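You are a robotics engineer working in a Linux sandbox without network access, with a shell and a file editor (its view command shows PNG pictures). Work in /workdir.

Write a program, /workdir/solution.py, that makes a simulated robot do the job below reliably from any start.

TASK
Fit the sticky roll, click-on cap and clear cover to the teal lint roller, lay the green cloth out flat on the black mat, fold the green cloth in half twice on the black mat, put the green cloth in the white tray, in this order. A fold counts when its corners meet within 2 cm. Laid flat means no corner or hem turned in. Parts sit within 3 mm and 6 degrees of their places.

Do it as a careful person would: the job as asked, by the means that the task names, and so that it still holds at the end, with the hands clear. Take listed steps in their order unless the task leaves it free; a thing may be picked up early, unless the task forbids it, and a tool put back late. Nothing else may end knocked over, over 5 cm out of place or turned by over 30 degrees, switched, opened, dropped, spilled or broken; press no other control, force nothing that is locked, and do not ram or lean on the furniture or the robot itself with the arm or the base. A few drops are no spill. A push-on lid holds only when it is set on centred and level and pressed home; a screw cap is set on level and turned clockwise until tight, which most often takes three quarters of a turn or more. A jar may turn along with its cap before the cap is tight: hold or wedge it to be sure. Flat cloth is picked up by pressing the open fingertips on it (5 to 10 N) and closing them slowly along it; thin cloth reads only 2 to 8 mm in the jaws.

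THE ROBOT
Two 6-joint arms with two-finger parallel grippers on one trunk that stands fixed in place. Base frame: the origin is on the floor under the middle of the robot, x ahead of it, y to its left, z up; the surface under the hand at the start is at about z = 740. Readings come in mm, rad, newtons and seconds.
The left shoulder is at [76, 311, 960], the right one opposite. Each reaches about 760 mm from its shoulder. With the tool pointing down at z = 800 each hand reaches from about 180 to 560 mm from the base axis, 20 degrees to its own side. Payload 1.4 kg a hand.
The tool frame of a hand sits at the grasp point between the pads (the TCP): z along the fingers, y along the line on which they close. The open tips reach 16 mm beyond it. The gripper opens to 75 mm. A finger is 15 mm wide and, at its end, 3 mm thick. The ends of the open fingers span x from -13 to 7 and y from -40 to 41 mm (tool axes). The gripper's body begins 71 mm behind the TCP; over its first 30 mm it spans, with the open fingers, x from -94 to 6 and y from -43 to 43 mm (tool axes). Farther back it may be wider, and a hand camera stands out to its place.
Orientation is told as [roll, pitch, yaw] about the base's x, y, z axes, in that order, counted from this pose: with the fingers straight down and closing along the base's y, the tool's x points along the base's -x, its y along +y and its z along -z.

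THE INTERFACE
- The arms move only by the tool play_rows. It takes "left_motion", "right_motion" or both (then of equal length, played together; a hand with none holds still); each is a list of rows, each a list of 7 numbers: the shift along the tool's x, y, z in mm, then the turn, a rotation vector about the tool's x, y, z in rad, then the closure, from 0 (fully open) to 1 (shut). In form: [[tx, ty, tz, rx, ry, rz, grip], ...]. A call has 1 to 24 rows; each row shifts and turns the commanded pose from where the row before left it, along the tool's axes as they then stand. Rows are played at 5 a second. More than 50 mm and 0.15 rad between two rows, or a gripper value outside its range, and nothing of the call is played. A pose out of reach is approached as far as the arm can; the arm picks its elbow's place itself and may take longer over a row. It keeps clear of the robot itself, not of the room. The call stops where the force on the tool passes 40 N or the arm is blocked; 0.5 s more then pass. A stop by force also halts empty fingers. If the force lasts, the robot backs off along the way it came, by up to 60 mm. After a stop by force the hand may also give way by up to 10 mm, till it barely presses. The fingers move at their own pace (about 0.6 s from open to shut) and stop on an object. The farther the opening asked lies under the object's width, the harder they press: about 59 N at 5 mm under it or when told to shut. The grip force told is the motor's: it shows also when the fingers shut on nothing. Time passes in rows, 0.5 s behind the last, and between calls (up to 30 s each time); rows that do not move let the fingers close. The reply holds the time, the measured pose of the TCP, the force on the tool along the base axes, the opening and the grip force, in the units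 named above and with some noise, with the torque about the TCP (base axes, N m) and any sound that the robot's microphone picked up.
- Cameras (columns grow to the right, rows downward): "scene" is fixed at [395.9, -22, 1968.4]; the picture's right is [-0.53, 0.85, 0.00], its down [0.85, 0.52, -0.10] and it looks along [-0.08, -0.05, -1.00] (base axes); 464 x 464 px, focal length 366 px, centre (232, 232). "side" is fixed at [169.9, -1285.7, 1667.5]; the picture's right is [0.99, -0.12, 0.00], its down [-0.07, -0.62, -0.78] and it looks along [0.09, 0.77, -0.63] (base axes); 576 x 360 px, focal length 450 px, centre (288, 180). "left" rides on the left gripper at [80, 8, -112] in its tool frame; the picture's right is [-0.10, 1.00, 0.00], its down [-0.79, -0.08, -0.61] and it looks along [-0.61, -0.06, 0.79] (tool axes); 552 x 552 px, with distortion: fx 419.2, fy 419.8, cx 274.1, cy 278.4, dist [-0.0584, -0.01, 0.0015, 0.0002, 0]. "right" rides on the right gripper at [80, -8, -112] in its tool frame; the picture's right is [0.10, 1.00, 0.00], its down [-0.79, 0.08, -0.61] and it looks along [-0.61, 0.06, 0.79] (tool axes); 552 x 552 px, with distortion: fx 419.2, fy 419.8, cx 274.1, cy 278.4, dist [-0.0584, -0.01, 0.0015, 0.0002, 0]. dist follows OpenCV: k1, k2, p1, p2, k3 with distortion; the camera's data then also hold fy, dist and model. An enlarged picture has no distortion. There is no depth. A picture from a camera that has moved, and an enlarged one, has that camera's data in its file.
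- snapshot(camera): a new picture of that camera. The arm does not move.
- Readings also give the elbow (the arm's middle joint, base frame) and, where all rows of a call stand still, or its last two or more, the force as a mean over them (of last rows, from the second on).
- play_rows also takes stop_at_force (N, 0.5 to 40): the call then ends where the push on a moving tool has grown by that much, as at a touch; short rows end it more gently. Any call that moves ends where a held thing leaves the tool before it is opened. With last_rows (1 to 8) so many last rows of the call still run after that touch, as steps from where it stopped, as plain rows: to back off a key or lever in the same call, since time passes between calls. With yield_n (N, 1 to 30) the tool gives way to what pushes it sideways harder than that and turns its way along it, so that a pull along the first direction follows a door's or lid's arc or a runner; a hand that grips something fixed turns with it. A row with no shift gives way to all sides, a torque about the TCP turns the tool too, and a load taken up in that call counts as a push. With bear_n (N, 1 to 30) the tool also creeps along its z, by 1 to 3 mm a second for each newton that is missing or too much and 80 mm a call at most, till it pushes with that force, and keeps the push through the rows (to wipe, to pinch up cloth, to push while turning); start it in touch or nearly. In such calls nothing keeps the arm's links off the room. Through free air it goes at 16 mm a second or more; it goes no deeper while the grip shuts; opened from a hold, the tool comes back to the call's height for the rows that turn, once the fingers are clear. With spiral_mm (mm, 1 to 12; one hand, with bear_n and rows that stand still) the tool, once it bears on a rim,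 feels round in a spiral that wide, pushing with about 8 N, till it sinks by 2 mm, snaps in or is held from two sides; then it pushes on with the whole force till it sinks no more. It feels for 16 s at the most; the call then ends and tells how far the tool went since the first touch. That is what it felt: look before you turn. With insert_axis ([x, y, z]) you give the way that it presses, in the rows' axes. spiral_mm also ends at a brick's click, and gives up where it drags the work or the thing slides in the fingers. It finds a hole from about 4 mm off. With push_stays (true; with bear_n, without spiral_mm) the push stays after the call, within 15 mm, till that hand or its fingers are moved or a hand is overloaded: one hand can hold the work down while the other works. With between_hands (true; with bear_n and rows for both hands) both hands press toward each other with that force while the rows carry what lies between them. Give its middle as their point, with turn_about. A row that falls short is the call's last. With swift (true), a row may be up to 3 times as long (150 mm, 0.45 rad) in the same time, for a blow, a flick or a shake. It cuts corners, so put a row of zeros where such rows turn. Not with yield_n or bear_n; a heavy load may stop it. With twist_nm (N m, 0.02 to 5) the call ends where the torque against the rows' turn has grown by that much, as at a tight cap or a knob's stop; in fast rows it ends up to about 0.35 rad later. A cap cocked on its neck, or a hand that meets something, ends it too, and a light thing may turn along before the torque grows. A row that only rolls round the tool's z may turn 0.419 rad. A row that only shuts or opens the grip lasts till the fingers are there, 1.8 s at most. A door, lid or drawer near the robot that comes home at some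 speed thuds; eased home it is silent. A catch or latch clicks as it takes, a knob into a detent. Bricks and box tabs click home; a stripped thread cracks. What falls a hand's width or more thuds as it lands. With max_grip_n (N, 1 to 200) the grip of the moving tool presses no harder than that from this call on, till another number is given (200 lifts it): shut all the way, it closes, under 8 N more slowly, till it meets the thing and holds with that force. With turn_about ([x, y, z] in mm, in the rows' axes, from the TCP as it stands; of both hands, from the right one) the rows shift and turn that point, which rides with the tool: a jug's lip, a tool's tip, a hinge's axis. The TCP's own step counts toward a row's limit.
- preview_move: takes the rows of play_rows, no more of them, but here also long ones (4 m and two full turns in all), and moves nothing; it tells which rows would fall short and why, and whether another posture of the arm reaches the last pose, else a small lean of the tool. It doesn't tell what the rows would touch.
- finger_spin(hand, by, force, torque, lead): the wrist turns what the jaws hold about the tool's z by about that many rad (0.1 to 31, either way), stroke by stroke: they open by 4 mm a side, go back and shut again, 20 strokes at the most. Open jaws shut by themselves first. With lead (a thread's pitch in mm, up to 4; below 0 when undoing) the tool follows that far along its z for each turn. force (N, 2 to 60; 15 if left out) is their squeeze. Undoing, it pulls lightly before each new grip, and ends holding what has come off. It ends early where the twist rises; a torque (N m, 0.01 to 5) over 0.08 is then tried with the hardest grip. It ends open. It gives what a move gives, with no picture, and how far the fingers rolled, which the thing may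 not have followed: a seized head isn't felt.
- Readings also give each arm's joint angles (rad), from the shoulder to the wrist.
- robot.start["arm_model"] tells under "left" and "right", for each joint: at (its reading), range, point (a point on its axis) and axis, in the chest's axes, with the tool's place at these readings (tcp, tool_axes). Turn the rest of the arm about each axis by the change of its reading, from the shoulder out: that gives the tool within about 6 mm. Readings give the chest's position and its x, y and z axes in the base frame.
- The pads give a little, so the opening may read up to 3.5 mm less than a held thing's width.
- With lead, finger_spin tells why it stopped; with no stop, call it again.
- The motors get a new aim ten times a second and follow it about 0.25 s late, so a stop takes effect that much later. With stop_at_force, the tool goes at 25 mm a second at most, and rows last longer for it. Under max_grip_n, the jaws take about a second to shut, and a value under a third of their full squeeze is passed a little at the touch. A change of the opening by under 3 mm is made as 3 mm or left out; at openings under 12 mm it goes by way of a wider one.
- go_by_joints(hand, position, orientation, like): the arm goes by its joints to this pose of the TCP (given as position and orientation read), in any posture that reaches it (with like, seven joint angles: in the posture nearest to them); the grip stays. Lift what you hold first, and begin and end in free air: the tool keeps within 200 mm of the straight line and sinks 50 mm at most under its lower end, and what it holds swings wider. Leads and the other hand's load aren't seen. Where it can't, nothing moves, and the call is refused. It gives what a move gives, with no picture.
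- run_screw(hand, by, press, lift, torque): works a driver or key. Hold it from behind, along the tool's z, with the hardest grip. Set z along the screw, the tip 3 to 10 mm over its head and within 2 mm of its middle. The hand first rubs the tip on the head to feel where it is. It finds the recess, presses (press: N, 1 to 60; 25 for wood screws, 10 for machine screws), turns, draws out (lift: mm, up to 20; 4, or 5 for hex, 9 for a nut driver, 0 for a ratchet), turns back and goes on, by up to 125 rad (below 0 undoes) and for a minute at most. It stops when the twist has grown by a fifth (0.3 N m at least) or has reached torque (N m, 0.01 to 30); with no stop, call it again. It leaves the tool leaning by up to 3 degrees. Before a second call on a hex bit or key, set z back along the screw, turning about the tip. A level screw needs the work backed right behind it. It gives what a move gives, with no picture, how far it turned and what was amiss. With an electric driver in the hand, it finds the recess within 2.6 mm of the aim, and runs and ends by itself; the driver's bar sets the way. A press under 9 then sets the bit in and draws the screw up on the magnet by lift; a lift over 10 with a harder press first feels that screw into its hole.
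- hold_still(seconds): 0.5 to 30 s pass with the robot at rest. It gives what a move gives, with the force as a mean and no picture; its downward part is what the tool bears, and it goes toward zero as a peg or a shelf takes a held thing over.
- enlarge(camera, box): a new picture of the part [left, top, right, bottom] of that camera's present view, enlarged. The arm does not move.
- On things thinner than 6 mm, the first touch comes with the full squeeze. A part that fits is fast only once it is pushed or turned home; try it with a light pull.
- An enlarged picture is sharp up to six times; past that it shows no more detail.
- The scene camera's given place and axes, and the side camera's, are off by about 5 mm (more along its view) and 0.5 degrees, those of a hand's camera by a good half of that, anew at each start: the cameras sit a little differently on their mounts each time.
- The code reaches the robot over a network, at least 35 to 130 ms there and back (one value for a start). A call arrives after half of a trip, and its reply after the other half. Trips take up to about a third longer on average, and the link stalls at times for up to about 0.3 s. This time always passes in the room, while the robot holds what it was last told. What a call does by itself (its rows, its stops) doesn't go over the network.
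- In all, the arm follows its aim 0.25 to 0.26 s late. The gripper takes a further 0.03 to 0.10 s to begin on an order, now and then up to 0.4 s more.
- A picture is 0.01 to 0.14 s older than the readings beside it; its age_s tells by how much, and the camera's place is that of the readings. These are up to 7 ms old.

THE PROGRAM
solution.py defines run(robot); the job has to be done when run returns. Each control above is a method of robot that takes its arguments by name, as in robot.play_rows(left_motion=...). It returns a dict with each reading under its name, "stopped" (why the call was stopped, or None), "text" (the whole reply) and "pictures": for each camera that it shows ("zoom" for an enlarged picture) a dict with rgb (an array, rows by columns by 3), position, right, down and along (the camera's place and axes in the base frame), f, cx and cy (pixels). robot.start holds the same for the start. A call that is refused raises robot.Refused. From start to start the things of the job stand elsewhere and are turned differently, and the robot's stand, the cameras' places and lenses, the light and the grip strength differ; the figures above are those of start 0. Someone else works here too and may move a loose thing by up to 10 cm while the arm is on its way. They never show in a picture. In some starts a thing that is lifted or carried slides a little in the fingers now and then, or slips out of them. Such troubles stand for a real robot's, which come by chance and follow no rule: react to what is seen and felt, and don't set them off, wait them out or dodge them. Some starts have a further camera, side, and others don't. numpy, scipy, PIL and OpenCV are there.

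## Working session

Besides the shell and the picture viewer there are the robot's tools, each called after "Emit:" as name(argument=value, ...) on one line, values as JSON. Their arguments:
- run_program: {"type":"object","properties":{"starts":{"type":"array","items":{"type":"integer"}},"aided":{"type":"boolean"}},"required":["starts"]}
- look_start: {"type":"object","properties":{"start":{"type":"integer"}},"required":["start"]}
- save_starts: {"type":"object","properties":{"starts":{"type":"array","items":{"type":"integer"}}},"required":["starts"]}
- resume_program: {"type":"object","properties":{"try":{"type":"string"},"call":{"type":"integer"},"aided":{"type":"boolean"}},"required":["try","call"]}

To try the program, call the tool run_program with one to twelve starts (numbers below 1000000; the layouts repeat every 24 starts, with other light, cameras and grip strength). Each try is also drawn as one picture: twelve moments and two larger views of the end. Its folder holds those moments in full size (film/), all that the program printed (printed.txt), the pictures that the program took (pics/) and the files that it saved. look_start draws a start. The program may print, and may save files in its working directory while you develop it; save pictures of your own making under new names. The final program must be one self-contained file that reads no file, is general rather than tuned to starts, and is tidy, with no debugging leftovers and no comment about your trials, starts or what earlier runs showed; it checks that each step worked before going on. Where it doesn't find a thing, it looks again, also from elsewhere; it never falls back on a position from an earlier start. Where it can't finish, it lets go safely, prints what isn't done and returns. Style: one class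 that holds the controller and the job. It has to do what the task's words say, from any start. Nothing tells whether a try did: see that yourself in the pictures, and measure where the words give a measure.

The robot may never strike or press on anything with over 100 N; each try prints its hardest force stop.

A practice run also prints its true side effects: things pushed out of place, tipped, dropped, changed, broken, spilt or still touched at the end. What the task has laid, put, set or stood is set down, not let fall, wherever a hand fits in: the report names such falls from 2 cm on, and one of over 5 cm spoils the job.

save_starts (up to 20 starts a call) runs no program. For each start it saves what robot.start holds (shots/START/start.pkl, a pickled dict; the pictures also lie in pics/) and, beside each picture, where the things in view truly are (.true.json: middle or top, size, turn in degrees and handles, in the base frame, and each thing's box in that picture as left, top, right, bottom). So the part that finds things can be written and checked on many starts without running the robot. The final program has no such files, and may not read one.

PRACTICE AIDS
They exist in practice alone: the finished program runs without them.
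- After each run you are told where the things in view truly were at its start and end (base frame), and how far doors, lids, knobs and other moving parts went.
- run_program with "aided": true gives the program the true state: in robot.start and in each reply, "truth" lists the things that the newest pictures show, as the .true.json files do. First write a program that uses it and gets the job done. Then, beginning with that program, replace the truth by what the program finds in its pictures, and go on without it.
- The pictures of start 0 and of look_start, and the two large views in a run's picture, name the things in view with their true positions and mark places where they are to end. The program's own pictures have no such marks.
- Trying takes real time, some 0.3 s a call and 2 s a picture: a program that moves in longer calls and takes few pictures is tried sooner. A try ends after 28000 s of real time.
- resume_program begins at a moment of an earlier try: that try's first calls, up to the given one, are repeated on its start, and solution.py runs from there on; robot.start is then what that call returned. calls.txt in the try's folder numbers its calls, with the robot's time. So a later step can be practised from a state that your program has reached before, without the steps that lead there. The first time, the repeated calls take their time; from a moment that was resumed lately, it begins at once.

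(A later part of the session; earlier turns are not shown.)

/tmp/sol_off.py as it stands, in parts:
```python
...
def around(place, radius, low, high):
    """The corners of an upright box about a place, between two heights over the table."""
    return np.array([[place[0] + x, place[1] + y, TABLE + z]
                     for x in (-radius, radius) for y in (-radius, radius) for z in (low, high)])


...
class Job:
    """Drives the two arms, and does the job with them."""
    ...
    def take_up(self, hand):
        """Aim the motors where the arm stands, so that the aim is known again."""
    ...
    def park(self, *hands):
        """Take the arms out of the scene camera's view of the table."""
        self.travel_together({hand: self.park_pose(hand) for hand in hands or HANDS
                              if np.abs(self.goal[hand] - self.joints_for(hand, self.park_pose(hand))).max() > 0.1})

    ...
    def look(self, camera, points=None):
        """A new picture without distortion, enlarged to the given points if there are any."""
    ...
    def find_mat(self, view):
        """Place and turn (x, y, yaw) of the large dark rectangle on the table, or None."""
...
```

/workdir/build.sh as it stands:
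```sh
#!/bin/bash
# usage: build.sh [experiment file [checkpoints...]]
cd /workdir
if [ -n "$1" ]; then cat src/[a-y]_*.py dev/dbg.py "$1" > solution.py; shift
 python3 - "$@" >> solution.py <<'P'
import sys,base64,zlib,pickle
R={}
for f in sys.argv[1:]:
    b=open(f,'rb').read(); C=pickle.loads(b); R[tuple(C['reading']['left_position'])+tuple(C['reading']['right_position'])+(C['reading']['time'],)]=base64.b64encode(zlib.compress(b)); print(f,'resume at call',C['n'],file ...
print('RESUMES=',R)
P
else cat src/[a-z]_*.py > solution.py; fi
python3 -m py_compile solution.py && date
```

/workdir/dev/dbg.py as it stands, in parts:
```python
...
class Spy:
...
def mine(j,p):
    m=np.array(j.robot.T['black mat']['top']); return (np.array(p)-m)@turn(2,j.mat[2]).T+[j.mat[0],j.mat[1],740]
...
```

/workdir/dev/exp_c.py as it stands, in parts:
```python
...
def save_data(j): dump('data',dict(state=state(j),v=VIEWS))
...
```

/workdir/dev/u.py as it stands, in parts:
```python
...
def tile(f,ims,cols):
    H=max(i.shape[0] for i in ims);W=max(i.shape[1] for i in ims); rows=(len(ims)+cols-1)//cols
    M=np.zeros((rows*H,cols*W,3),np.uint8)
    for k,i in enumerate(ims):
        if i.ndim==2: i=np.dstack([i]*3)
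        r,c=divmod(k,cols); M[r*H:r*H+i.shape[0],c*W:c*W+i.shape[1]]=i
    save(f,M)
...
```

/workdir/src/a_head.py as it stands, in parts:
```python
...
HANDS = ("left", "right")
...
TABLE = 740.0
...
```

Emit:
run_program(starts=[0,1,2,3,4,5,6,7,8,9,10,12], aided=true)

```text
start 0: the program ran to its end; ended at 270 s after 144 calls; force stops 1, the hardest at 40 N; side effects: lint roll was dropped, not set down; lint stem was dropped, not set down; picture: runs/044_start0/film.png
truly, at the start (base frame, mm): teal lint roller middle [488.0, 79.0, 832.0], turned -100.0 degrees; sticky roll middle [644.0, 99.0, 790.0], turned -118.0 degrees; clear cover middle [478.0, 184.0, 800.0], turned -87.0 degrees; click-on cap middle [652.0, 204.0, 746.0], turned 73.0 degrees; green cloth middle [329.0, 167.0, 762.0], its own corners [[237.0, 199.0, 747.0], [329.0, 122.0, 741.0], [275.0, 91.0, 776.0], [427.0, 289.0, 746.0]], 23% lying open; black mat top [475.0, -205.0, 740.0], turned -90.0 degrees; cloth tray top [385.0, -585.0, 744.0], turned -90.0 degrees
truly, at the end (base frame, mm): teal lint roller middle [663.0, 48.0, 832.0], turned -113.0 degrees; sticky roll middle [539.0, 344.0, 790.0], turned -96.0 degrees; clear cover middle [462.0, 371.0, 800.0], turned -53.0 degrees; click-on cap middle [652.0, 204.0, 746.0], turned 73.0 degrees; green cloth middle [329.0, 167.0, 762.0], its own corners [[237.0, 199.0, 747.0], [329.0, 122.0, 741.0], [275.0, 91.0, 776.0], [427.0, 289.0, 746.0]], 23% lying open; black mat top [475.0, -205.0, 740.0], turned -90.0 degrees; cloth tray top [385.0, -585.0, 744.0], turned -90.0 degrees; white tray middle [385.0, -585.0, 752.0], turned -90.0 degrees

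start 1: the program ran to its end; ended at 255 s after 140 calls; force stops 0; side effects: none; picture: runs/044_start1/film.png
truly, at the start (base frame, mm): teal lint roller middle [517.0, 256.0, 832.0], turned -90.0 degrees; sticky roll middle [554.0, 386.0, 790.0], turned -176.0 degrees; clear cover middle [763.0, 245.0, 800.0], turned -118.0 degrees; click-on cap middle [592.0, 293.0, 746.0], turned 97.0 degrees; green cloth middle [345.0, 325.0, 762.0], its own corners [[265.0, 375.0, 749.0], [332.0, 283.0, 741.0], [306.0, 234.0, 775.0], [436.0, 426.0, 742.0]], 23% lying open; black mat top [475.0, -55.0, 740.0], turned -90.0 degrees; cloth tray top [385.0, -435.0, 744.0], turned -90.0 degrees
truly, at the end (base frame, mm): teal lint roller middle [577.0, 208.0, 832.0], turned -108.0 degrees; sticky roll middle [528.0, 426.0, 790.0], turned -168.0 degrees; clear cover middle [763.0, 245.0, 800.0], turned -118.0 degrees; click-on cap middle [510.0, 431.0, 846.0], turned 112.0 degrees; green cloth middle [345.0, 325.0, 762.0], its own corners [[265.0, 375.0, 749.0], [332.0, 283.0, 741.0], [306.0, 234.0, 775.0], [436.0, 426.0, 742.0]], 23% lying open; black mat top [475.0, -55.0, 740.0], turned -90.0 degrees; cloth tray top [385.0, -435.0, 744.0], turned -90.0 degrees; white tray middle [385.0, -435.0, 752.0], turned -90.0 degrees

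start 2: the program ran to its end; ended at 276 s after 150 calls; force stops 0; side effects: lint roll was dropped, not set down; lint stem was dropped, not set down; picture: runs/044_start2/film.png
truly, at the start (base frame, mm): teal lint roller middle [486.0, 203.0, 832.0], turned 127.0 degrees; sticky roll middle [593.0, 225.0, 790.0], turned -106.0 degrees; clear cover middle [513.0, 314.0, 800.0], turned -78.0 degrees; click-on cap middle [681.0, 181.0, 746.0], turned -32.0 degrees; green cloth middle [346.0, 246.0, 764.0], its own corners [[261.0, 278.0, 743.0], [341.0, 206.0, 741.0], [277.0, 197.0, 757.0], [433.0, 372.0, 745.0]], 22% lying open; black mat top [475.0, -105.0, 740.0], turned -90.0 degrees; cloth tray top [385.0, -485.0, 744.0], turned -90.0 degrees
truly, at the end (base frame, mm): teal lint roller middle [624.0, 245.0, 832.0], turned 130.0 degrees; sticky roll middle [505.0, 415.0, 790.0], turned -70.0 degrees; clear cover middle [611.0, 388.0, 767.0], turned -35.0 degrees; click-on cap middle [669.0, 95.0, 746.0], turned -34.0 degrees; green cloth middle [346.0, 246.0, 764.0], its own corners [[261.0, 278.0, 743.0], [341.0, 206.0, 741.0], [277.0, 197.0, 757.0], [433.0, 372.0, 745.0]], 22% lying open; black mat top [475.0, -105.0, 740.0], turned -90.0 degrees; cloth tray top [385.0, -485.0, 744.0], turned -90.0 degrees; white tray middle [385.0, -485.0, 752.0], turned -90.0 degrees

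start 3: the program ran to its end; ended at 272 s after 163 calls; force stops 0; side effects: lint stem was dropped, not set down; lint roll was dropped, not set down; picture: runs/044_start3/film.png
truly, at the start (base frame, mm): teal lint roller middle [495.0, 330.0, 832.0], turned -89.0 degrees; sticky roll middle [578.0, 299.0, 790.0], turned -163.0 degrees; clear cover middle [637.0, 213.0, 800.0], turned -152.0 degrees; click-on cap middle [460.0, 214.0, 746.0], turned 173.0 degrees; green cloth middle [336.0, 345.0, 762.0], its own corners [[248.0, 387.0, 745.0], [332.0, 299.0, 742.0], [273.0, 286.0, 769.0], [427.0, 469.0, 744.0]], 23% lying open; black mat top [475.0, -55.0, 740.0], turned -90.0 degrees; cloth tray top [385.0, -435.0, 744.0], turned -90.0 degrees
truly, at the end (base frame, mm): teal lint roller middle [699.0, 755.0, 766.0], turned -78.0 degrees; sticky roll middle [437.0, 525.0, 790.0], turned -126.0 degrees; clear cover middle [547.0, 440.0, 800.0], turned -124.0 degrees; click-on cap middle [356.0, 533.0, 746.0], turned -124.0 degrees; green cloth middle [336.0, 345.0, 762.0], its own corners [[248.0, 387.0, 745.0], [332.0, 299.0, 742.0], [273.0, 286.0, 769.0], [427.0, 469.0, 744.0]], 23% lying open; black mat top [475.0, -55.0, 740.0], turned -90.0 degrees; cloth tray top [385.0, -435.0, 744.0], turned -90.0 degrees; white tray middle [385.0, -435.0, 752.0], turned -90.0 degrees

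start 4: the program ran to its end; ended at 274 s after 160 calls; force stops 0; side effects: none; picture: runs/044_start4/film.png
truly, at the start (base frame, mm): teal lint roller middle [469.0, 142.0, 832.0], turned -165.0 degrees; sticky roll middle [498.0, 253.0, 790.0], turned 178.0 degrees; clear cover middle [700.0, 204.0, 800.0], turned 6.0 degrees; click-on cap middle [621.0, 195.0, 746.0], turned -82.0 degrees; green cloth middle [335.0, 234.0, 764.0], its own corners [[251.0, 278.0, 752.0], [326.0, 193.0, 741.0], [267.0, 188.0, 768.0], [415.0, 364.0, 744.0]], 22% lying open; black mat top [475.0, -155.0, 740.0], turned -90.0 degrees; cloth tray top [385.0, -535.0, 744.0], turned -90.0 degrees
truly, at the end (base frame, mm): teal lint roller middle [820.0, 452.0, 766.0], turned -87.0 degrees; sticky roll middle [497.0, 319.0, 790.0], turned -169.0 degrees; clear cover middle [561.0, 305.0, 767.0], turned -28.0 degrees; click-on cap middle [623.0, 230.0, 746.0], turned -115.0 degrees; green cloth middle [335.0, 234.0, 764.0], its own corners [[251.0, 278.0, 752.0], [326.0, 193.0, 741.0], [267.0, 188.0, 768.0], [415.0, 364.0, 744.0]], 22% lying open; black mat top [475.0, -155.0, 740.0], turned -90.0 degrees; cloth tray top [385.0, -535.0, 744.0], turned -90.0 degrees; white tray middle [385.0, -535.0, 752.0], turned -90.0 degrees

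start 5: the program ran to its end; ended at 25 s after 23 calls; force stops 0; side effects: none; picture: runs/044_start5/film.png
truly, at the start (base frame, mm): teal lint roller middle [486.0, 171.0, 832.0], turned 166.0 degrees; sticky roll middle [618.0, 232.0, 790.0], turned -179.0 degrees; clear cover middle [587.0, 115.0, 800.0], turned 163.0 degrees; click-on cap middle [444.0, 322.0, 746.0], turned -166.0 degrees; green cloth middle [308.0, 102.0, 764.0], its own corners [[216.0, 128.0, 755.0], [301.0, 65.0, 742.0], [248.0, 45.0, 769.0], [390.0, 229.0, 743.0]], 23% lying open; black mat top [425.0, -205.0, 740.0], turned -90.0 degrees; cloth tray top [335.0, -585.0, 744.0], turned -90.0 degrees
truly, at the end (base frame, mm): teal lint roller middle [486.0, 171.0, 832.0], turned 166.0 degrees; sticky roll middle [618.0, 232.0, 790.0], turned -179.0 degrees; clear cover middle [587.0, 115.0, 800.0], turned 163.0 degrees; click-on cap middle [444.0, 322.0, 746.0], turned -166.0 degrees; green cloth middle [308.0, 102.0, 764.0], its own corners [[216.0, 128.0, 755.0], [301.0, 65.0, 742.0], [248.0, 45.0, 769.0], [390.0, 229.0, 743.0]], 23% lying open; black mat top [425.0, -205.0, 740.0], turned -90.0 degrees; cloth tray top [335.0, -585.0, 744.0], turned -90.0 degrees; white tray middle [335.0, -585.0, 752.0], turned -90.0 degrees
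Traceback (most recent call last):
  File "solution.py", line 1184, in calibrate
    for pose in self.calibration_poses(hand, 12):
                ~~~~~~~~~~~~~~~~~~~~~~^^^^^^^^^^
  File "solution.py", line 1125, in calibration_poses
    joints = joints[np.sort(seen, axis=1)[:, -2] >= 7]
                    ~~~~~~~^^^^^^^^^^^^^^
numpy.exceptions.AxisError: axis 1 is out of bounds for array of dimension 1

start 6: the program ran to its end; ended at 240 s after 139 calls; force stops 0; side effects: none; picture: runs/044_start6/film.png
truly, at the start (base frame, mm): teal lint roller middle [489.0, 229.0, 832.0], turned 110.0 degrees; sticky roll middle [536.0, 339.0, 790.0], turned -42.0 degrees; clear cover middle [597.0, 251.0, 800.0], turned -68.0 degrees; click-on cap middle [481.0, 440.0, 746.0], turned 120.0 degrees; green cloth middle [332.0, 335.0, 763.0], its own corners [[244.0, 374.0, 742.0], [328.0, 300.0, 742.0], [258.0, 300.0, 756.0], [427.0, 454.0, 745.0]], 22% lying open; black mat top [475.0, -55.0, 740.0], turned -90.0 degrees; cloth tray top [385.0, -435.0, 744.0], turned -90.0 degrees
truly, at the end (base frame, mm): teal lint roller middle [592.0, 388.0, 832.0], turned 125.0 degrees; sticky roll middle [511.0, 524.0, 764.0], turned -19.0 degrees; clear cover middle [432.0, 546.0, 800.0], turned -21.0 degrees; click-on cap middle [481.0, 440.0, 746.0], turned 120.0 degrees; green cloth middle [332.0, 335.0, 763.0], its own corners [[244.0, 374.0, 742.0], [328.0, 300.0, 742.0], [258.0, 300.0, 756.0], [427.0, 454.0, 745.0]], 22% lying open; black mat top [475.0, -55.0, 740.0], turned -90.0 degrees; cloth tray top [385.0, -435.0, 744.0], turned -90.0 degrees; white tray middle [385.0, -435.0, 752.0], turned -90.0 degrees

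start 7: the program ran to its end; ended at 304 s after 162 calls; force stops 0; side effects: lint stem was dropped, not set down; lint roll was dropped, not set down; picture: runs/044_start7/film.png
truly, at the start (base frame, mm): teal lint roller middle [426.0, 212.0, 832.0], turned -102.0 degrees; sticky roll middle [699.0, 214.0, 790.0], turned -99.0 degrees; clear cover middle [478.0, 319.0, 800.0], turned 89.0 degrees; click-on cap middle [589.0, 167.0, 746.0], turned -170.0 degrees; green cloth middle [298.0, 323.0, 763.0], its own corners [[213.0, 367.0, 758.0], [284.0, 287.0, 742.0], [217.0, 294.0, 761.0], [384.0, 453.0, 743.0]], 22% lying open; black mat top [425.0, -105.0, 740.0], turned -90.0 degrees; cloth tray top [335.0, -485.0, 744.0], turned -90.0 degrees
truly, at the end (base frame, mm): teal lint roller middle [504.0, 424.0, 766.0], turned -34.0 degrees; sticky roll middle [572.0, 426.0, 790.0], turned -71.0 degrees; clear cover middle [444.0, 447.0, 800.0], turned 113.0 degrees; click-on cap middle [536.0, 335.0, 746.0], turned -148.0 degrees; green cloth middle [298.0, 323.0, 763.0], its own corners [[213.0, 367.0, 758.0], [284.0, 287.0, 742.0], [217.0, 294.0, 761.0], [384.0, 453.0, 743.0]], 22% lying open; black mat top [425.0, -105.0, 740.0], turned -90.0 degrees; cloth tray top [335.0, -485.0, 744.0], turned -90.0 degrees; white tray middle [335.0, -485.0, 752.0], turned -90.0 degrees

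start 8: the program ran to its end; ended at 246 s after 137 calls; force stops 0; side effects: none; picture: runs/044_start8/film.png
truly, at the start (base frame, mm): teal lint roller middle [581.0, 288.0, 832.0], turned -22.0 degrees; sticky roll middle [482.0, 260.0, 790.0], turned -81.0 degrees; clear cover middle [427.0, 149.0, 800.0], turned -14.0 degrees; click-on cap middle [653.0, 90.0, 746.0], turned 79.0 degrees; green cloth middle [293.0, 196.0, 762.0], its own corners [[194.0, 216.0, 742.0], [297.0, 154.0, 742.0], [231.0, 134.0, 766.0], [365.0, 337.0, 745.0]], 24% lying open; black mat top [425.0, -205.0, 740.0], turned -90.0 degrees; cloth tray top [335.0, -585.0, 744.0], turned -90.0 degrees
truly, at the end (base frame, mm): teal lint roller middle [574.0, 149.0, 832.0], turned -44.0 degrees; sticky roll middle [494.0, 253.0, 790.0], turned -82.0 degrees; clear cover middle [464.0, -111.0, 767.0], turned 114.0 degrees; click-on cap middle [654.0, 142.0, 746.0], turned 88.0 degrees; green cloth middle [292.0, 196.0, 762.0], its own corners [[193.0, 221.0, 742.0], [296.0, 154.0, 742.0], [228.0, 138.0, 766.0], [365.0, 337.0, 745.0]], 24% lying open; black mat top [425.0, -205.0, 740.0], turned -90.0 degrees; cloth tray top [335.0, -585.0, 744.0], turned -90.0 degrees; white tray middle [335.0, -585.0, 752.0], turned -90.0 degrees

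start 9: the program ran to its end; ended at 288 s after 158 calls; force stops 0; side effects: none; picture: runs/044_start9/film.png
truly, at the start (base frame, mm): teal lint roller middle [675.0, 341.0, 832.0], turned 175.0 degrees; sticky roll middle [513.0, 330.0, 790.0], turned 177.0 degrees; clear cover middle [537.0, 225.0, 800.0], turned -127.0 degrees; click-on cap middle [626.0, 260.0, 746.0], turned -120.0 degrees; green cloth middle [387.0, 342.0, 763.0], its own corners [[299.0, 391.0, 747.0], [380.0, 298.0, 742.0], [321.0, 285.0, 769.0], [482.0, 465.0, 744.0]], 24% lying open; black mat top [525.0, -55.0, 740.0], turned -90.0 degrees; cloth tray top [435.0, -435.0, 744.0], turned -90.0 degrees
truly, at the end (base frame, mm): teal lint roller middle [692.0, 199.0, 832.0], turned 122.0 degrees; sticky roll middle [559.0, 415.0, 764.0], turned -89.0 degrees; clear cover middle [467.0, 434.0, 803.0], turned -97.0 degrees; click-on cap middle [429.0, 507.0, 746.0], turned -79.0 degrees; green cloth middle [387.0, 343.0, 762.0], its own corners [[299.0, 391.0, 747.0], [380.0, 298.0, 742.0], [321.0, 285.0, 769.0], [482.0, 465.0, 741.0]], 24% lying open; black mat top [525.0, -55.0, 740.0], turned -90.0 degrees; cloth tray top [435.0, -435.0, 744.0], turned -90.0 degrees

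start 10: the program ran to its end; ended at 25 s after 24 calls; force stops 0; side effects: none; picture: runs/044_start10/film.png
truly, at the start (base frame, mm): teal lint roller middle [704.0, 245.0, 832.0], turned -62.0 degrees; sticky roll middle [409.0, 236.0, 790.0], turned -163.0 degrees; clear cover middle [560.0, 373.0, 800.0], turned 46.0 degrees; click-on cap middle [554.0, 166.0, 746.0], turned -78.0 degrees; green cloth middle [298.0, 296.0, 764.0], its own corners [[204.0, 338.0, 767.0], [288.0, 255.0, 742.0], [229.0, 246.0, 757.0], [365.0, 434.0, 746.0]], 23% lying open; black mat top [425.0, -105.0, 740.0], turned -90.0 degrees; cloth tray top [335.0, -485.0, 744.0], turned -90.0 degrees
truly, at the end (base frame, mm): teal lint roller middle [704.0, 245.0, 832.0], turned -62.0 degrees; sticky roll middle [409.0, 236.0, 790.0], turned -163.0 degrees; clear cover middle [560.0, 373.0, 800.0], turned 46.0 degrees; click-on cap middle [554.0, 166.0, 746.0], turned -78.0 degrees; green cloth middle [298.0, 296.0, 764.0], its own corners [[204.0, 338.0, 767.0], [288.0, 255.0, 742.0], [229.0, 246.0, 757.0], [365.0, 434.0, 746.0]], 23% lying open; black mat top [425.0, -105.0, 740.0], turned -90.0 degrees; cloth tray top [335.0, -485.0, 744.0], turned -90.0 degrees; white tray middle [335.0, -485.0, 752.0], turned -90.0 degrees
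Traceback (most recent call last):
  File "solution.py", line 1184, in calibrate
    for pose in self.calibration_poses(hand, 12):
                ~~~~~~~~~~~~~~~~~~~~~~^^^^^^^^^^
  File "solution.py", line 1125, in calibration_poses
    joints = joints[np.sort(seen, axis=1)[:, -2] >= 7]
                    ~~~~~~~^^^^^^^^^^^^^^
numpy.exceptions.AxisError: axis 1 is out of bounds for array of dimension 1

start 12: the program ran to its end; ended at 295 s after 164 calls; force stops 0; side effects: lint stem was dropped, not set down; lint roll was dropped, not set down; picture: runs/044_start12/film.png
truly, at the start (base frame, mm): teal lint roller middle [654.0, 332.0, 832.0], turned -122.0 degrees; sticky roll middle [409.0, 334.0, 790.0], turned 12.0 degrees; clear cover middle [563.0, 461.0, 800.0], turned -91.0 degrees; click-on cap middle [551.0, 284.0, 746.0], turned -97.0 degrees; green cloth middle [301.0, 424.0, 766.0], its own corners [[221.0, 471.0, 751.0], [289.0, 379.0, 741.0], [260.0, 338.0, 789.0], [396.0, 542.0, 746.0]], 22% lying open; black mat top [425.0, -5.0, 740.0], turned -90.0 degrees; cloth tray top [335.0, -385.0, 744.0], turned -90.0 degrees
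truly, at the end (base frame, mm): teal lint roller middle [566.0, 291.0, 832.0], turned -132.0 degrees; sticky roll middle [340.0, 587.0, 790.0], turned 60.0 degrees; clear cover middle [422.0, 612.0, 767.0], turned -72.0 degrees; click-on cap middle [472.0, 504.0, 746.0], turned -64.0 degrees; green cloth middle [301.0, 424.0, 766.0], its own corners [[221.0, 471.0, 751.0], [289.0, 379.0, 741.0], [260.0, 338.0, 788.0], [396.0, 542.0, 746.0]], 22% lying open; black mat top [425.0, -5.0, 740.0], turned -90.0 degrees; cloth tray top [335.0, -385.0, 744.0], turned -90.0 degrees; white tray middle [335.0, -385.0, 752.0], turned -90.0 degrees
```

```bash
cd /workdir && head -30 runs/044_start5/log.txt | cut -c1-250; head -30 runs/044_start10/log.txt | cut -c1-250; grep -h "DROP\|trouble\|no way" runs/044*/log.txt | cut -c1-200 | sort -k2,3
```

```text
#6 t=6 r=14 measure scene cover [585.2 117.8 739.9] 0.48 [-1.3 -4.2]
#6 t=6 r=14 measure scene cover [575.3  94.  740. ] 0.31 [-11.2 -28. ]
#7 t=6 r=15 measure scene cover [575.2  93.3 740. ] 0.23 [-11.3 -28.7]
#7 t=6 r=15 measure scene cover [606.   -3.3 740. ] 0.39 [  19.5 -125.3]
#8 t=6 r=16 measure scene cover [607.4  -2.1 740. ] 0.33 [  20.9 -124.1]
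#8 t=6 r=16 measure scene cover [805.1  51.  740. ] 0.27 [218.6 -71. ]
#10 t=6 r=18 measure scene cover [585.3 117.8 739.9] 0.49 [-1.2 -4.2]
#10 t=6 r=18 measure scene cover [864.9  47.5 740. ] 0.28 [278.4 -74.5]
#10 t=6 r=18 measure scene cover [574.7  94.4 740. ] 0.39 [-11.8 -27.6]
#11 t=6 r=18 measure scene cover [576.3  92.9 740. ] 0.23 [-10.2 -29.1]
#11 t=6 r=18 measure scene cover [835.1  52.7 740. ] 0.29 [248.6 -69.3]
#12 t=6 r=20 measure scene cover [ 189.  -663.7  740. ] 0.32 [-397.5 -785.7]
#13 t=6 r=21 measure scene cover [ 186.  -660.8  740. ] 0.24 [-400.5 -782.8]
#13 t=6 r=21 measure scene cover [ 187.7 -593.7  740. ] 0.43 [-398.8 -715.7]
#14 t=6 r=22 measure scene cover [ 188.2 -595.   740. ] 0.2 [-398.3 -717. ]
#14 t=6 r=22 measure scene cover [ 400.4 -737.8  740. ] 0.2 [-186.1 -859.8]
#14 t=6 r=22 measure scene cover [ 771.7 -736.3  740. ] 0.17 [ 185.2 -858.3]
#16 t=16 r=26 measure left cover [451.2 127.8 740.7] 0.19 [-135.3    5.8]
#16 t=16 r=26 measure left cover [581.3 193.4 740.7] 0.19 [-5.2 71.4]
#16 t=16 r=26 measure left cover [479.1 219.8 740.4] 0.11 [-107.4   97.8]
#16 t=16 r=27 measure left cover [479.3 236.5 740.3] 0.18 [-107.2  114.5]
#18 t=18 r=29 measure left cover [610.2 247.5 739.5] 0.2 [ 23.7 125.5]
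#18 t=18 r=30 measure left cover [504.2 232.5 739.7] 0.15 [-82.3 110.5]
#18 t=18 r=30 measure left cover [507.5 324.8 740.2] 0.11 [-79.  202.8]
#18 t=18 r=30 measure left cover [416.  250.  739.7] 0.21 [-170.5  128. ]
#20 t=21 r=34 measure left cover [226.9 621.1 739.8] 0.12 [-359.6  499.1]
#20 t=21 r=34 measure left cover [246.5 363.  740. ] 0.0 [-340.  241.]
#20 t=21 r=34 measure left cover [463.2 329.8 740.4] 0.15 [-123.3  207.8]
#20 t=21 r=35 measure left cover [236. 519. 740.] 0.0 [-350.5  397. ]
#22 t=24 r=38 measure left cover [ 454.6 -128.   740.1] 0.19 [-131.9 -250. ]
#5 t=6 r=13 measure scene cover [555.4 378.7 740. ] 0.52 [4.1 0.6]
#6 t=6 r=14 measure scene cover [554. 380. 740.] 0.49 [2.6 1.9]
#6 t=6 r=14 measure scene cover [559.6 294.4 740. ] 0.18 [  8.3 -83.7]
#7 t=6 r=16 measure scene cover [ 445.7 -242.8  740. ] 0.02 [-105.7 -620.9]
#7 t=6 r=16 measure scene cover [607.1 315.8 740. ] 0.28 [ 55.7 -62.2]
#8 t=6 r=17 measure scene cover [555.7 378.  740. ] 0.54 [ 4.3 -0.1]
#9 t=6 r=18 measure scene cover [554.  379.9 740. ] 0.49 [2.6 1.8]
#9 t=6 r=18 measure scene cover [559.1 294.3 740. ] 0.22 [  7.7 -83.8]
#9 t=6 r=18 measure scene cover [608.2 316.2 740. ] 0.29 [ 56.8 -61.9]
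#9 t=6 r=18 measure scene cover [ 198.  -111.1  740. ] 0.31 [-353.3 -489.2]
#10 t=6 r=19 measure scene cover [ 198. -114.  740.] 0.13 [-353.4 -492.1]
#11 t=6 r=22 measure scene cover [560.3 293.4 740. ] 0.22 [  8.9 -84.7]
#11 t=6 r=22 measure scene cover [202.9 -44.8 740. ] 0.36 [-348.5 -422.9]
#12 t=6 r=23 measure scene cover [203.8 -43.9 740. ] 0.21 [-347.6 -421.9]
#12 t=6 r=23 measure scene cover [ 209.3 -167.7  740. ] 0.39 [-342.1 -545.8]
#13 t=6 r=24 measure scene cover [ 210.8 -168.7  740. ] 0.1 [-340.6 -546.8]
#13 t=6 r=24 measure scene cover [ 195.5 -114.1  740. ] 0.41 [-355.8 -492.2]
#14 t=6 r=25 measure scene cover [ 194.3 -110.8  740. ] 0.18 [-357.1 -488.9]
#16 t=16 r=29 measure left cover [535.9 369.7 738.9] 0.44 [-15.5  -8.4]
#17 t=16 r=29 measure left cover [537.1 370.  737.8] 0.46 [-14.2  -8.1]
#17 t=16 r=30 measure left cover [485.9 375.7 740.7] 0.23 [-65.4  -2.4]
#17 t=16 r=30 measure left cover [638.5 346.7 739.2] 0.06 [ 87.1 -31.4]
#17 t=16 r=30 measure left cover [638.  226.7 739.7] 0.22 [  86.6 -151.4]
#19 t=18 r=32 measure left cover [605.2 624.8 739. ] 0.08 [ 53.8 246.8]
#19 t=18 r=32 measure left cover [461.8 401.6 740. ] 0.09 [-89.6  23.5]
#19 t=18 r=33 measure left cover [400.1 612.7 740. ] 0.0 [-151.3  234.6]
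#19 t=18 r=33 measure left cover [610.7 378.6 741. ] 0.1 [59.3  0.5]
#21 t=20 r=35 measure left cover [197.7 648.5 739.9] 0.12 [-353.7  270.5]
#21 t=20 r=35 measure left cover [313.8 418.1 740.1] 0.12 [-237.5   40. ]
#21 t=20 r=36 measure left cover [265.7 466.8 740.5] 0.08 [-285.7   88.7]
DROP cap 110.0 from [458, 515, 881] (12, 24) to [473, 505, 746] tilt 0 moved 18 radial 461 [('roller', 0), ('roll', 0), ('cap', 0), ('cover', 90)]
DROP cap 110.0 from [502, 449, 933] (13, 20) to [510, 430, 846] tilt 0 moved 20 radial 468 [('roller', 0), ('roll', 0), ('cap', 0), ('cover', 0)]
DROP cap 110.0 from [554, 353, 895] (11, 24) to [539, 336, 746] tilt 0 moved 23 radial 480 [('roller', 0), ('roll', 0), ('cap', 0), ('cover', 0)]
DROP cap 110.0 from [603, 244, 906] (7, 22) to [619, 229, 746] tilt 180 moved 22 radial 563 [('roller', 0), ('roll', 0), ('cap', 180), ('cover', 0)]
DROP cap 220.0 from [359, 545, 928] (12, 15) to [353, 537, 746] tilt 0 moved 10 radial 377 [('roller', 0), ('roll', 0), ('cap', 0), ('cover', 0)]
DROP cap 220.0 from [409, 515, 951] (11, 14) to [436, 511, 746] tilt 0 moved 27 radial 432 [('roller', 0), ('roll', 90), ('cap', 0), ('cover', 1)]
DROP cap 220.0 from [616, 162, 903] (3, 8) to [620, 144, 746] tilt 0 moved 18 radial 581 [('roller', 0), ('roll', 0), ('cap', 0), ('cover', 90)]
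trouble cap the fingers missed the cap
trouble cap the left arm was stopped on its way: stopped in row 9 (left hand): the force on the tool passed its limit at 40 N (the readings are from after the stop); the commanded pose is now the meas
DROP cover 110.0 from [364, 609, 918] (13, 19) to [423, 613, 767] tilt 90 moved 59 radial 479 [('roller', 0), ('roll', 0), ('cap', 0), ('cover', 90)]
DROP cover 110.0 from [459, 448, 906] (9, 16) to [447, 448, 800] tilt 0 moved 12 radial 414 [('roller', 0), ('roll', 0), ('cap', 0), ('cover', 0)]
DROP cover 110.0 from [470, 386, 941] (13, 17) to [459, 371, 800] tilt 0 moved 18 radial 406 [('roller', 0), ('roll', 0), ('cap', 0), ('cover', 0)]
DROP cover 110.0 from [565, 376, 919] (12, 22) to [590, 365, 800] tilt 0 moved 27 radial 534 [('roller', 0), ('roll', 0), ('cap', 0), ('cover', 0)]
DROP cover 220.0 from [390, 564, 928] (10, 14) to [436, 547, 800] tilt 0 moved 49 radial 450 [('roller', 0), ('roll', 90), ('cap', 0), ('cover', 0)]
DROP cover 220.0 from [455, 449, 915] (7, 12) to [475, 439, 803] tilt 1 moved 22 radial 437 [('roller', 0), ('roll', 90), ('cap', 0), ('cover', 1)]
DROP cover 220.0 from [531, 477, 898] (7, 14) to [544, 444, 800] tilt 0 moved 35 radial 506 [('roller', 0), ('roll', 0), ('cap', 0), ('cover', 0)]
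DROP cover 220.0 from [576, 358, 901] (10, 23) to [618, 383, 767] tilt 90 moved 49 radial 564 [('roller', 0), ('roll', 0), ('cap', 0), ('cover', 90)]
trouble cover a place is out of reach
DROP roll 110.0 from [334, 593, 920] (15, 20) to [344, 589, 790] tilt 0 moved 11 radial 405 [('roller', 0), ('roll', 0), ('cap', 0), ('cover', 0)]
DROP roll 110.0 from [484, 338, 855] (5, 15) to [493, 318, 790] tilt 0 moved 22 radial 433 [('roller', 0), ('roll', 0), ('cap', 0), ('cover', 0)]
DROP roll 110.0 from [531, 447, 853] (4, 14) to [528, 425, 790] tilt 0 moved 22 radial 484 [('roller', 0), ('roll', 0), ('cap', 0), ('cover', 0)]
DROP roll 110.0 from [535, 356, 935] (15, 22) to [536, 343, 790] tilt 0 moved 13 radial 478 [('roller', 0), ('roll', 0), ('cap', 0), ('cover', 0)]
DROP roll 110.0 from [568, 442, 919] (14, 25) to [575, 427, 790] tilt 0 moved 17 radial 530 [('roller', 0), ('roll', 0), ('cap', 0), ('cover', 0)]
DROP roll 220.0 from [422, 546, 924] (8, 12) to [434, 529, 790] tilt 0 moved 21 radial 439 [('roller', 0), ('roll', 0), ('cap', 0), ('cover', 0)]
DROP roll 220.0 from [460, 426, 950] (8, 11) to [512, 410, 790] tilt 0 moved 54 radial 466 [('roller', 0), ('roll', 0), ('cap', 0), ('cover', 0)]
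DROP roll 220.0 from [470, 491, 866] (4, 11) to [515, 525, 764] tilt 90 moved 56 radial 507 [('roller', 0), ('roll', 90), ('cap', 0), ('cover', 0)]
DROP roll 220.0 from [476, 442, 867] (3, 9) to [567, 420, 764] tilt 90 moved 93 radial 521 [('roller', 0), ('roll', 90), ('cap', 0), ('cover', 0)]
DROP roll 220.0 from [528, 241, 892] (3, 7) to [488, 253, 790] tilt 0 moved 42 radial 430 [('roller', 0), ('roll', 0), ('cap', 0), ('cover', 0)]
DROP roller 110.0 from [593, 263, 848] (45, 56) to [568, 293, 832] tilt 0 moved 39 radial 508 [('roller', 0), ('roll', 0), ('cap', 0), ('cover', 90)]
DROP roller 110.0 from [611, 509, 1022] (14, 41) to [507, 425, 766] tilt 95 moved 133 radial 464 [('roller', 95), ('roll', 0), ('cap', 0), ('cover', 0)]
DROP roller 110.0 from [642, 171, 992] (30, 43) to [577, 207, 832] tilt 0 moved 75 radial 525 [('roller', 0), ('roll', 0), ('cap', 0), ('cover', 0)]
DROP roller 110.0 from [671, 425, 1022] (15, 37) to [815, 452, 766] tilt 95 moved 146 radial 771 [('roller', 95), ('roll', 0), ('cap', 180), ('cover', 90)]
DROP roller 110.0 from [691, 28, 939] (28, 38) to [659, 47, 832] tilt 0 moved 37 radial 650 [('roller', 0), ('roll', 0), ('cap', 0), ('cover', 0)]
DROP roller 220.0 from [545, 115, 808] (7, 10) to [568, 149, 832] tilt 0 moved 41 radial 530 [('roller', 0), ('roll', 0), ('cap', 0), ('cover', 90)]
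DROP roller 220.0 from [593, 210, 856] (18, 24) to [630, 240, 832] tilt 0 moved 48 radial 574 [('roller', 0), ('roll', 0), ('cap', 0), ('cover', 90)]
DROP roller 220.0 from [594, 745, 1068] (10, 28) to [695, 760, 766] tilt 95 moved 102 radial 784 [('roller', 95), ('roll', 0), ('cap', 0), ('cover', 0)]
DROP roller 220.0 from [598, 361, 917] (14, 30) to [595, 389, 832] tilt 0 moved 28 radial 543 [('roller', 0), ('roll', 90), ('cap', 0), ('cover', 0)]
DROP roller 220.0 from [705, 206, 1037] (17, 27) to [701, 205, 832] tilt 0 moved 4 radial 648 [('roller', 0), ('roll', 90), ('cap', 0), ('cover', 1)]
no way cap
no way cover
```

```bash
cd /workdir && ls runs/044_start5/pics runs/044_start10/pics | head -60 | paste - - - - - - ; python3 - <<'P'
import sys; sys.path.insert(0,'dev')
from u import tile
import cv2,glob,numpy as np
ims=[]
for s,ns in ((5,(5,6,16)),(10,(5,6,17))):
    for n in ns:
        f=glob.glob(f'runs/044_start{s}/pics/{n:03d}_*.png')
        if f: ims.append(cv2.resize(cv2.imread(f[0])[...,::-1],(520,520)))
tile('dev/t.png',ims,3)
P
grep -n "cap" runs/044_start0/log.txt runs/044_start6/log.txt | cut -c1-260 | tail -20
```

```text
runs/044_start10/pics:	000_left.json	000_left.png	000_right.json	000_right.png	000_scene.json
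000_scene.png	000_side.json	000_side.png	005_zoom.json	005_zoom.png	006_zoom.json
006_zoom.png	007_zoom.json	007_zoom.png	008_zoom.json	008_zoom.png	009_zoom.json
009_zoom.png	010_zoom.json	010_zoom.png	011_zoom.json	011_zoom.png	012_zoom.json
012_zoom.png	013_zoom.json	013_zoom.png	014_zoom.json	014_zoom.png	016_zoom.json
016_zoom.png	018_zoom.json	018_zoom.png	019_zoom.json	019_zoom.png	022_zoom.json
022_zoom.png	024_zoom.json	024_zoom.png	027_zoom.json	027_zoom.png	028_zoom.json
028_zoom.png		runs/044_start5/pics:	000_left.json	000_left.png	000_right.json
000_right.png	000_scene.json	000_scene.png	000_side.json	000_side.png	005_zoom.json
005_zoom.png	006_zoom.json	006_zoom.png	007_zoom.json	007_zoom.png	008_zoom.json
runs/044_start0/log.txt:2:#6 t=6 r=13 survey missing [] {'roller': array([496.,  85., 740.]), 'roll': array([653., 105., 740.]), 'cap': array([660., 210., 740.]), 'cover': array([486., 190., 740.])}
runs/044_start0/log.txt:4:#59 t=105 r=126 survey missing [] {'roller': array([484.,  79., 740.]), 'roll': array([641.,  99., 740.]), 'cap': array([648., 203., 740.]), 'cover': array([475., 184., 740.])}
runs/044_start0/log.txt:12:DROP roll 110.0 from [535, 356, 935] (15, 22) to [536, 343, 790] tilt 0 moved 13 radial 478 [('roller', 0), ('roll', 0), ('cap', 0), ('cover', 0)]
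runs/044_start0/log.txt:17:DROP cover 110.0 from [470, 386, 941] (13, 17) to [459, 371, 800] tilt 0 moved 18 radial 406 [('roller', 0), ('roll', 0), ('cap', 0), ('cover', 0)]
runs/044_start0/log.txt:19:trouble cap the left arm was stopped on its way: stopped in row 9 (left hand): the force on the tool passed its limit at 40 N (the readings are from after the stop); the commanded pose is now the measured one
runs/044_start0/log.txt:24:DROP roller 110.0 from [691, 28, 939] (28, 38) to [659, 47, 832] tilt 0 moved 37 radial 650 [('roller', 0), ('roll', 0), ('cap', 0), ('cover', 0)]
runs/044_start6/log.txt:3:#6 t=6 r=18 survey missing [] {'roller': array([494., 235., 740.]), 'roll': array([541., 344., 740.]), 'cap': array([488., 445., 740.]), 'cover': array([601., 256., 740.])}
runs/044_start6/log.txt:5:#60 t=104 r=134 survey missing [] {'roller': array([492., 230., 740.]), 'roll': array([539., 341., 740.]), 'cap': array([485., 442., 740.]), 'cover': array([600., 252., 740.])}
runs/044_start6/log.txt:12:DROP roll 220.0 from [470, 491, 866] (4, 11) to [515, 525, 764] tilt 90 moved 56 radial 507 [('roller', 0), ('roll', 90), ('cap', 0), ('cover', 0)]
runs/044_start6/log.txt:17:DROP cover 220.0 from [390, 564, 928] (10, 14) to [436, 547, 800] tilt 0 moved 49 radial 450 [('roller', 0), ('roll', 90), ('cap', 0), ('cover', 0)]
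runs/044_start6/log.txt:18:no way cap
runs/044_start6/log.txt:22:DROP roller 220.0 from [598, 361, 917] (14, 30) to [595, 389, 832] tilt 0 moved 28 radial 543 [('roller', 0), ('roll', 90), ('cap', 0), ('cover', 0)]
```

View /workdir/dev/t.png

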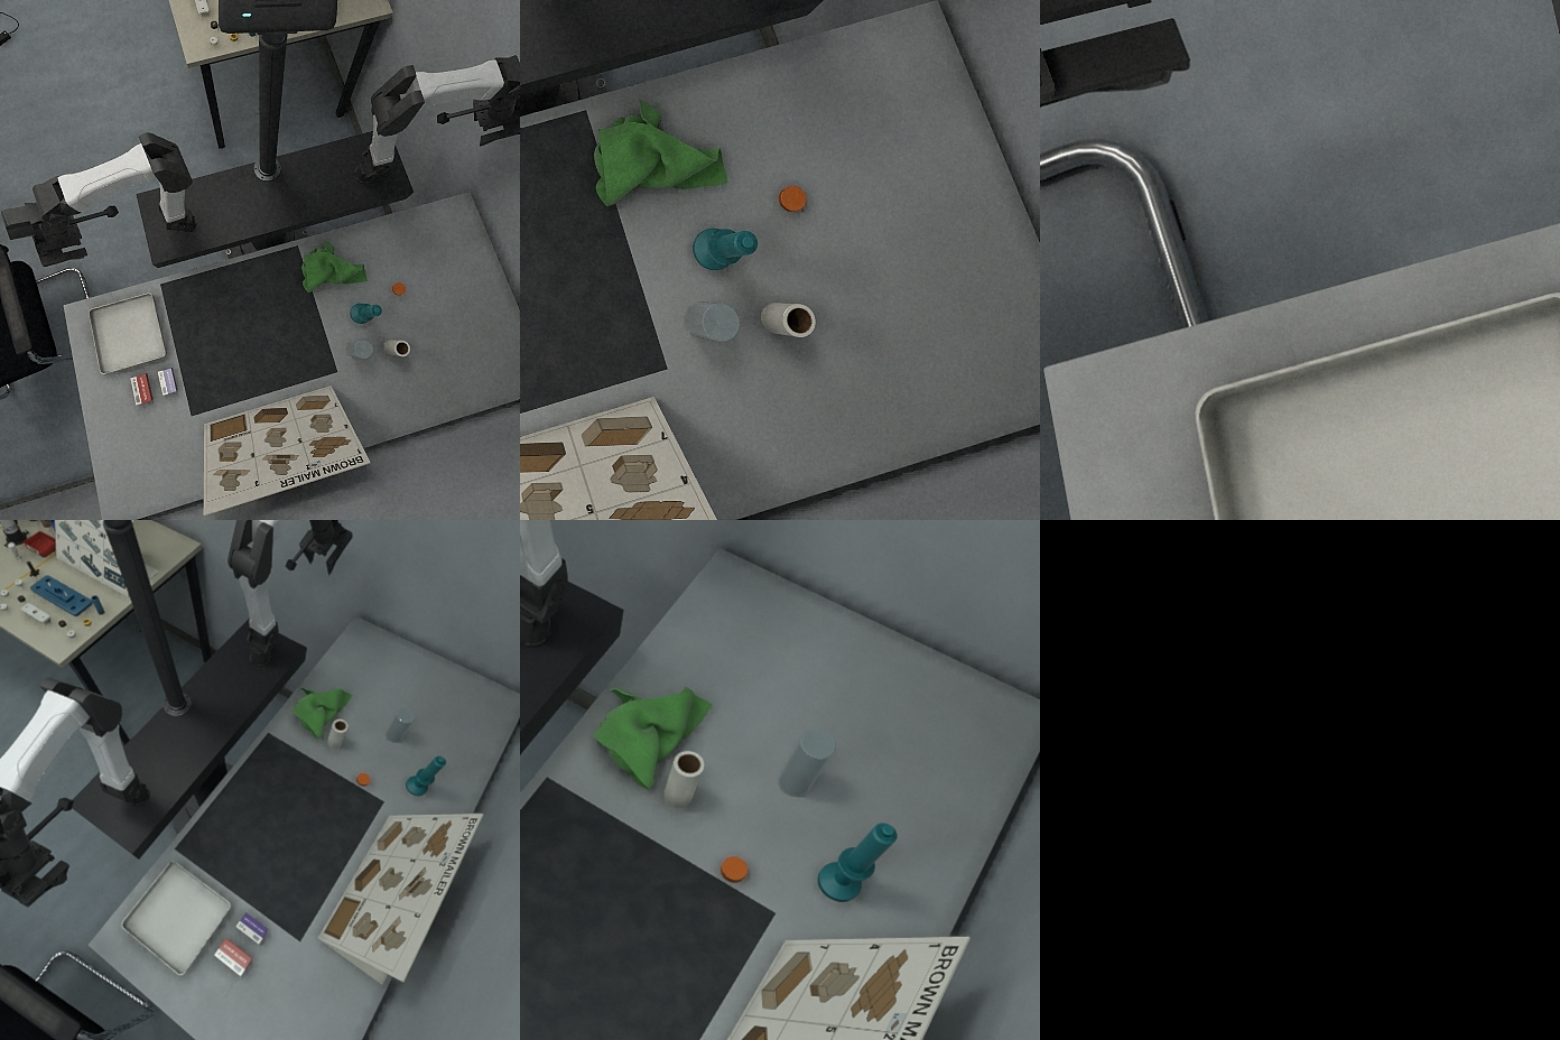

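```bash
cd /workdir && cat > dev/e7.py <<'P'
def run(robot):
    j=Job(Spy(robot)); j.stack=['pics']
    j.obstacles = {"unseen": [(550.0, 0.0, 900.0, TABLE + 195.0)]}
    for hand in HANDS: j.take_up(hand)
    j.park(); j.mat=j.find_mat(j.look('scene'))
    for off in ([90,480],[0,0]): j.look('scene',around(j.mat[:2]+off,310.,0.,100.))
    t=j.robot.T.get('clear cover')
    if t: j.look('scene',around(mine(j,t['centre']),50.,0.,120.))
    save_data(j)
P
cat dev/tr_cl.py dev/e7.py > dev/exp_c.py; ./build.sh dev/exp_c.py; sed -n 17,22p runs/044_start0/log.txt | cut -c1-300; sed -n 108,122p runs/044_start0/calls.txt | paste - - - -
```

```text
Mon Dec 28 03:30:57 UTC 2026
DROP cover 110.0 from [470, 386, 941] (13, 17) to [459, 371, 800] tilt 0 moved 18 radial 406 [('roller', 0), ('roll', 0), ('cap', 0), ('cover', 0)]
  #120 play_rows t=220.7: stopped in row 9 (left hand): the force on the tool passed its limit at 40 N (the readings are from after the stop); the commanded pose is now the measured one
trouble cap the left arm was stopped on its way: stopped in row 9 (left hand): the force on the tool passed its limit at 40 N (the readings are from after the stop); the commanded pose is now the measured one
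#121 t=222 r=240 withdraw
#126 t=228 r=244 measure left roller [447.6 493.8 738.6] 0.83 [ 0.8 -0.1]
#130 t=236 r=249 took roller 33.8 hold u,y,v [ -4.6   0.  145.6] tilt 24.5 roll 0.0
108 202.9 s play_rows	109 204.5 s play_rows	110 207.3 s play_rows	111 207.4 s enlarge
112 207.6 s enlarge	113 207.7 s enlarge	114 207.8 s enlarge	115 211.5 s play_rows
116 211.6 s enlarge	117 215.5 s play_rows	118 215.6 s enlarge	119 216.8 s play_rows
120 220.7 s play_rows	121 221.5 s go_by_joints	122 224.0 s play_rows	
```

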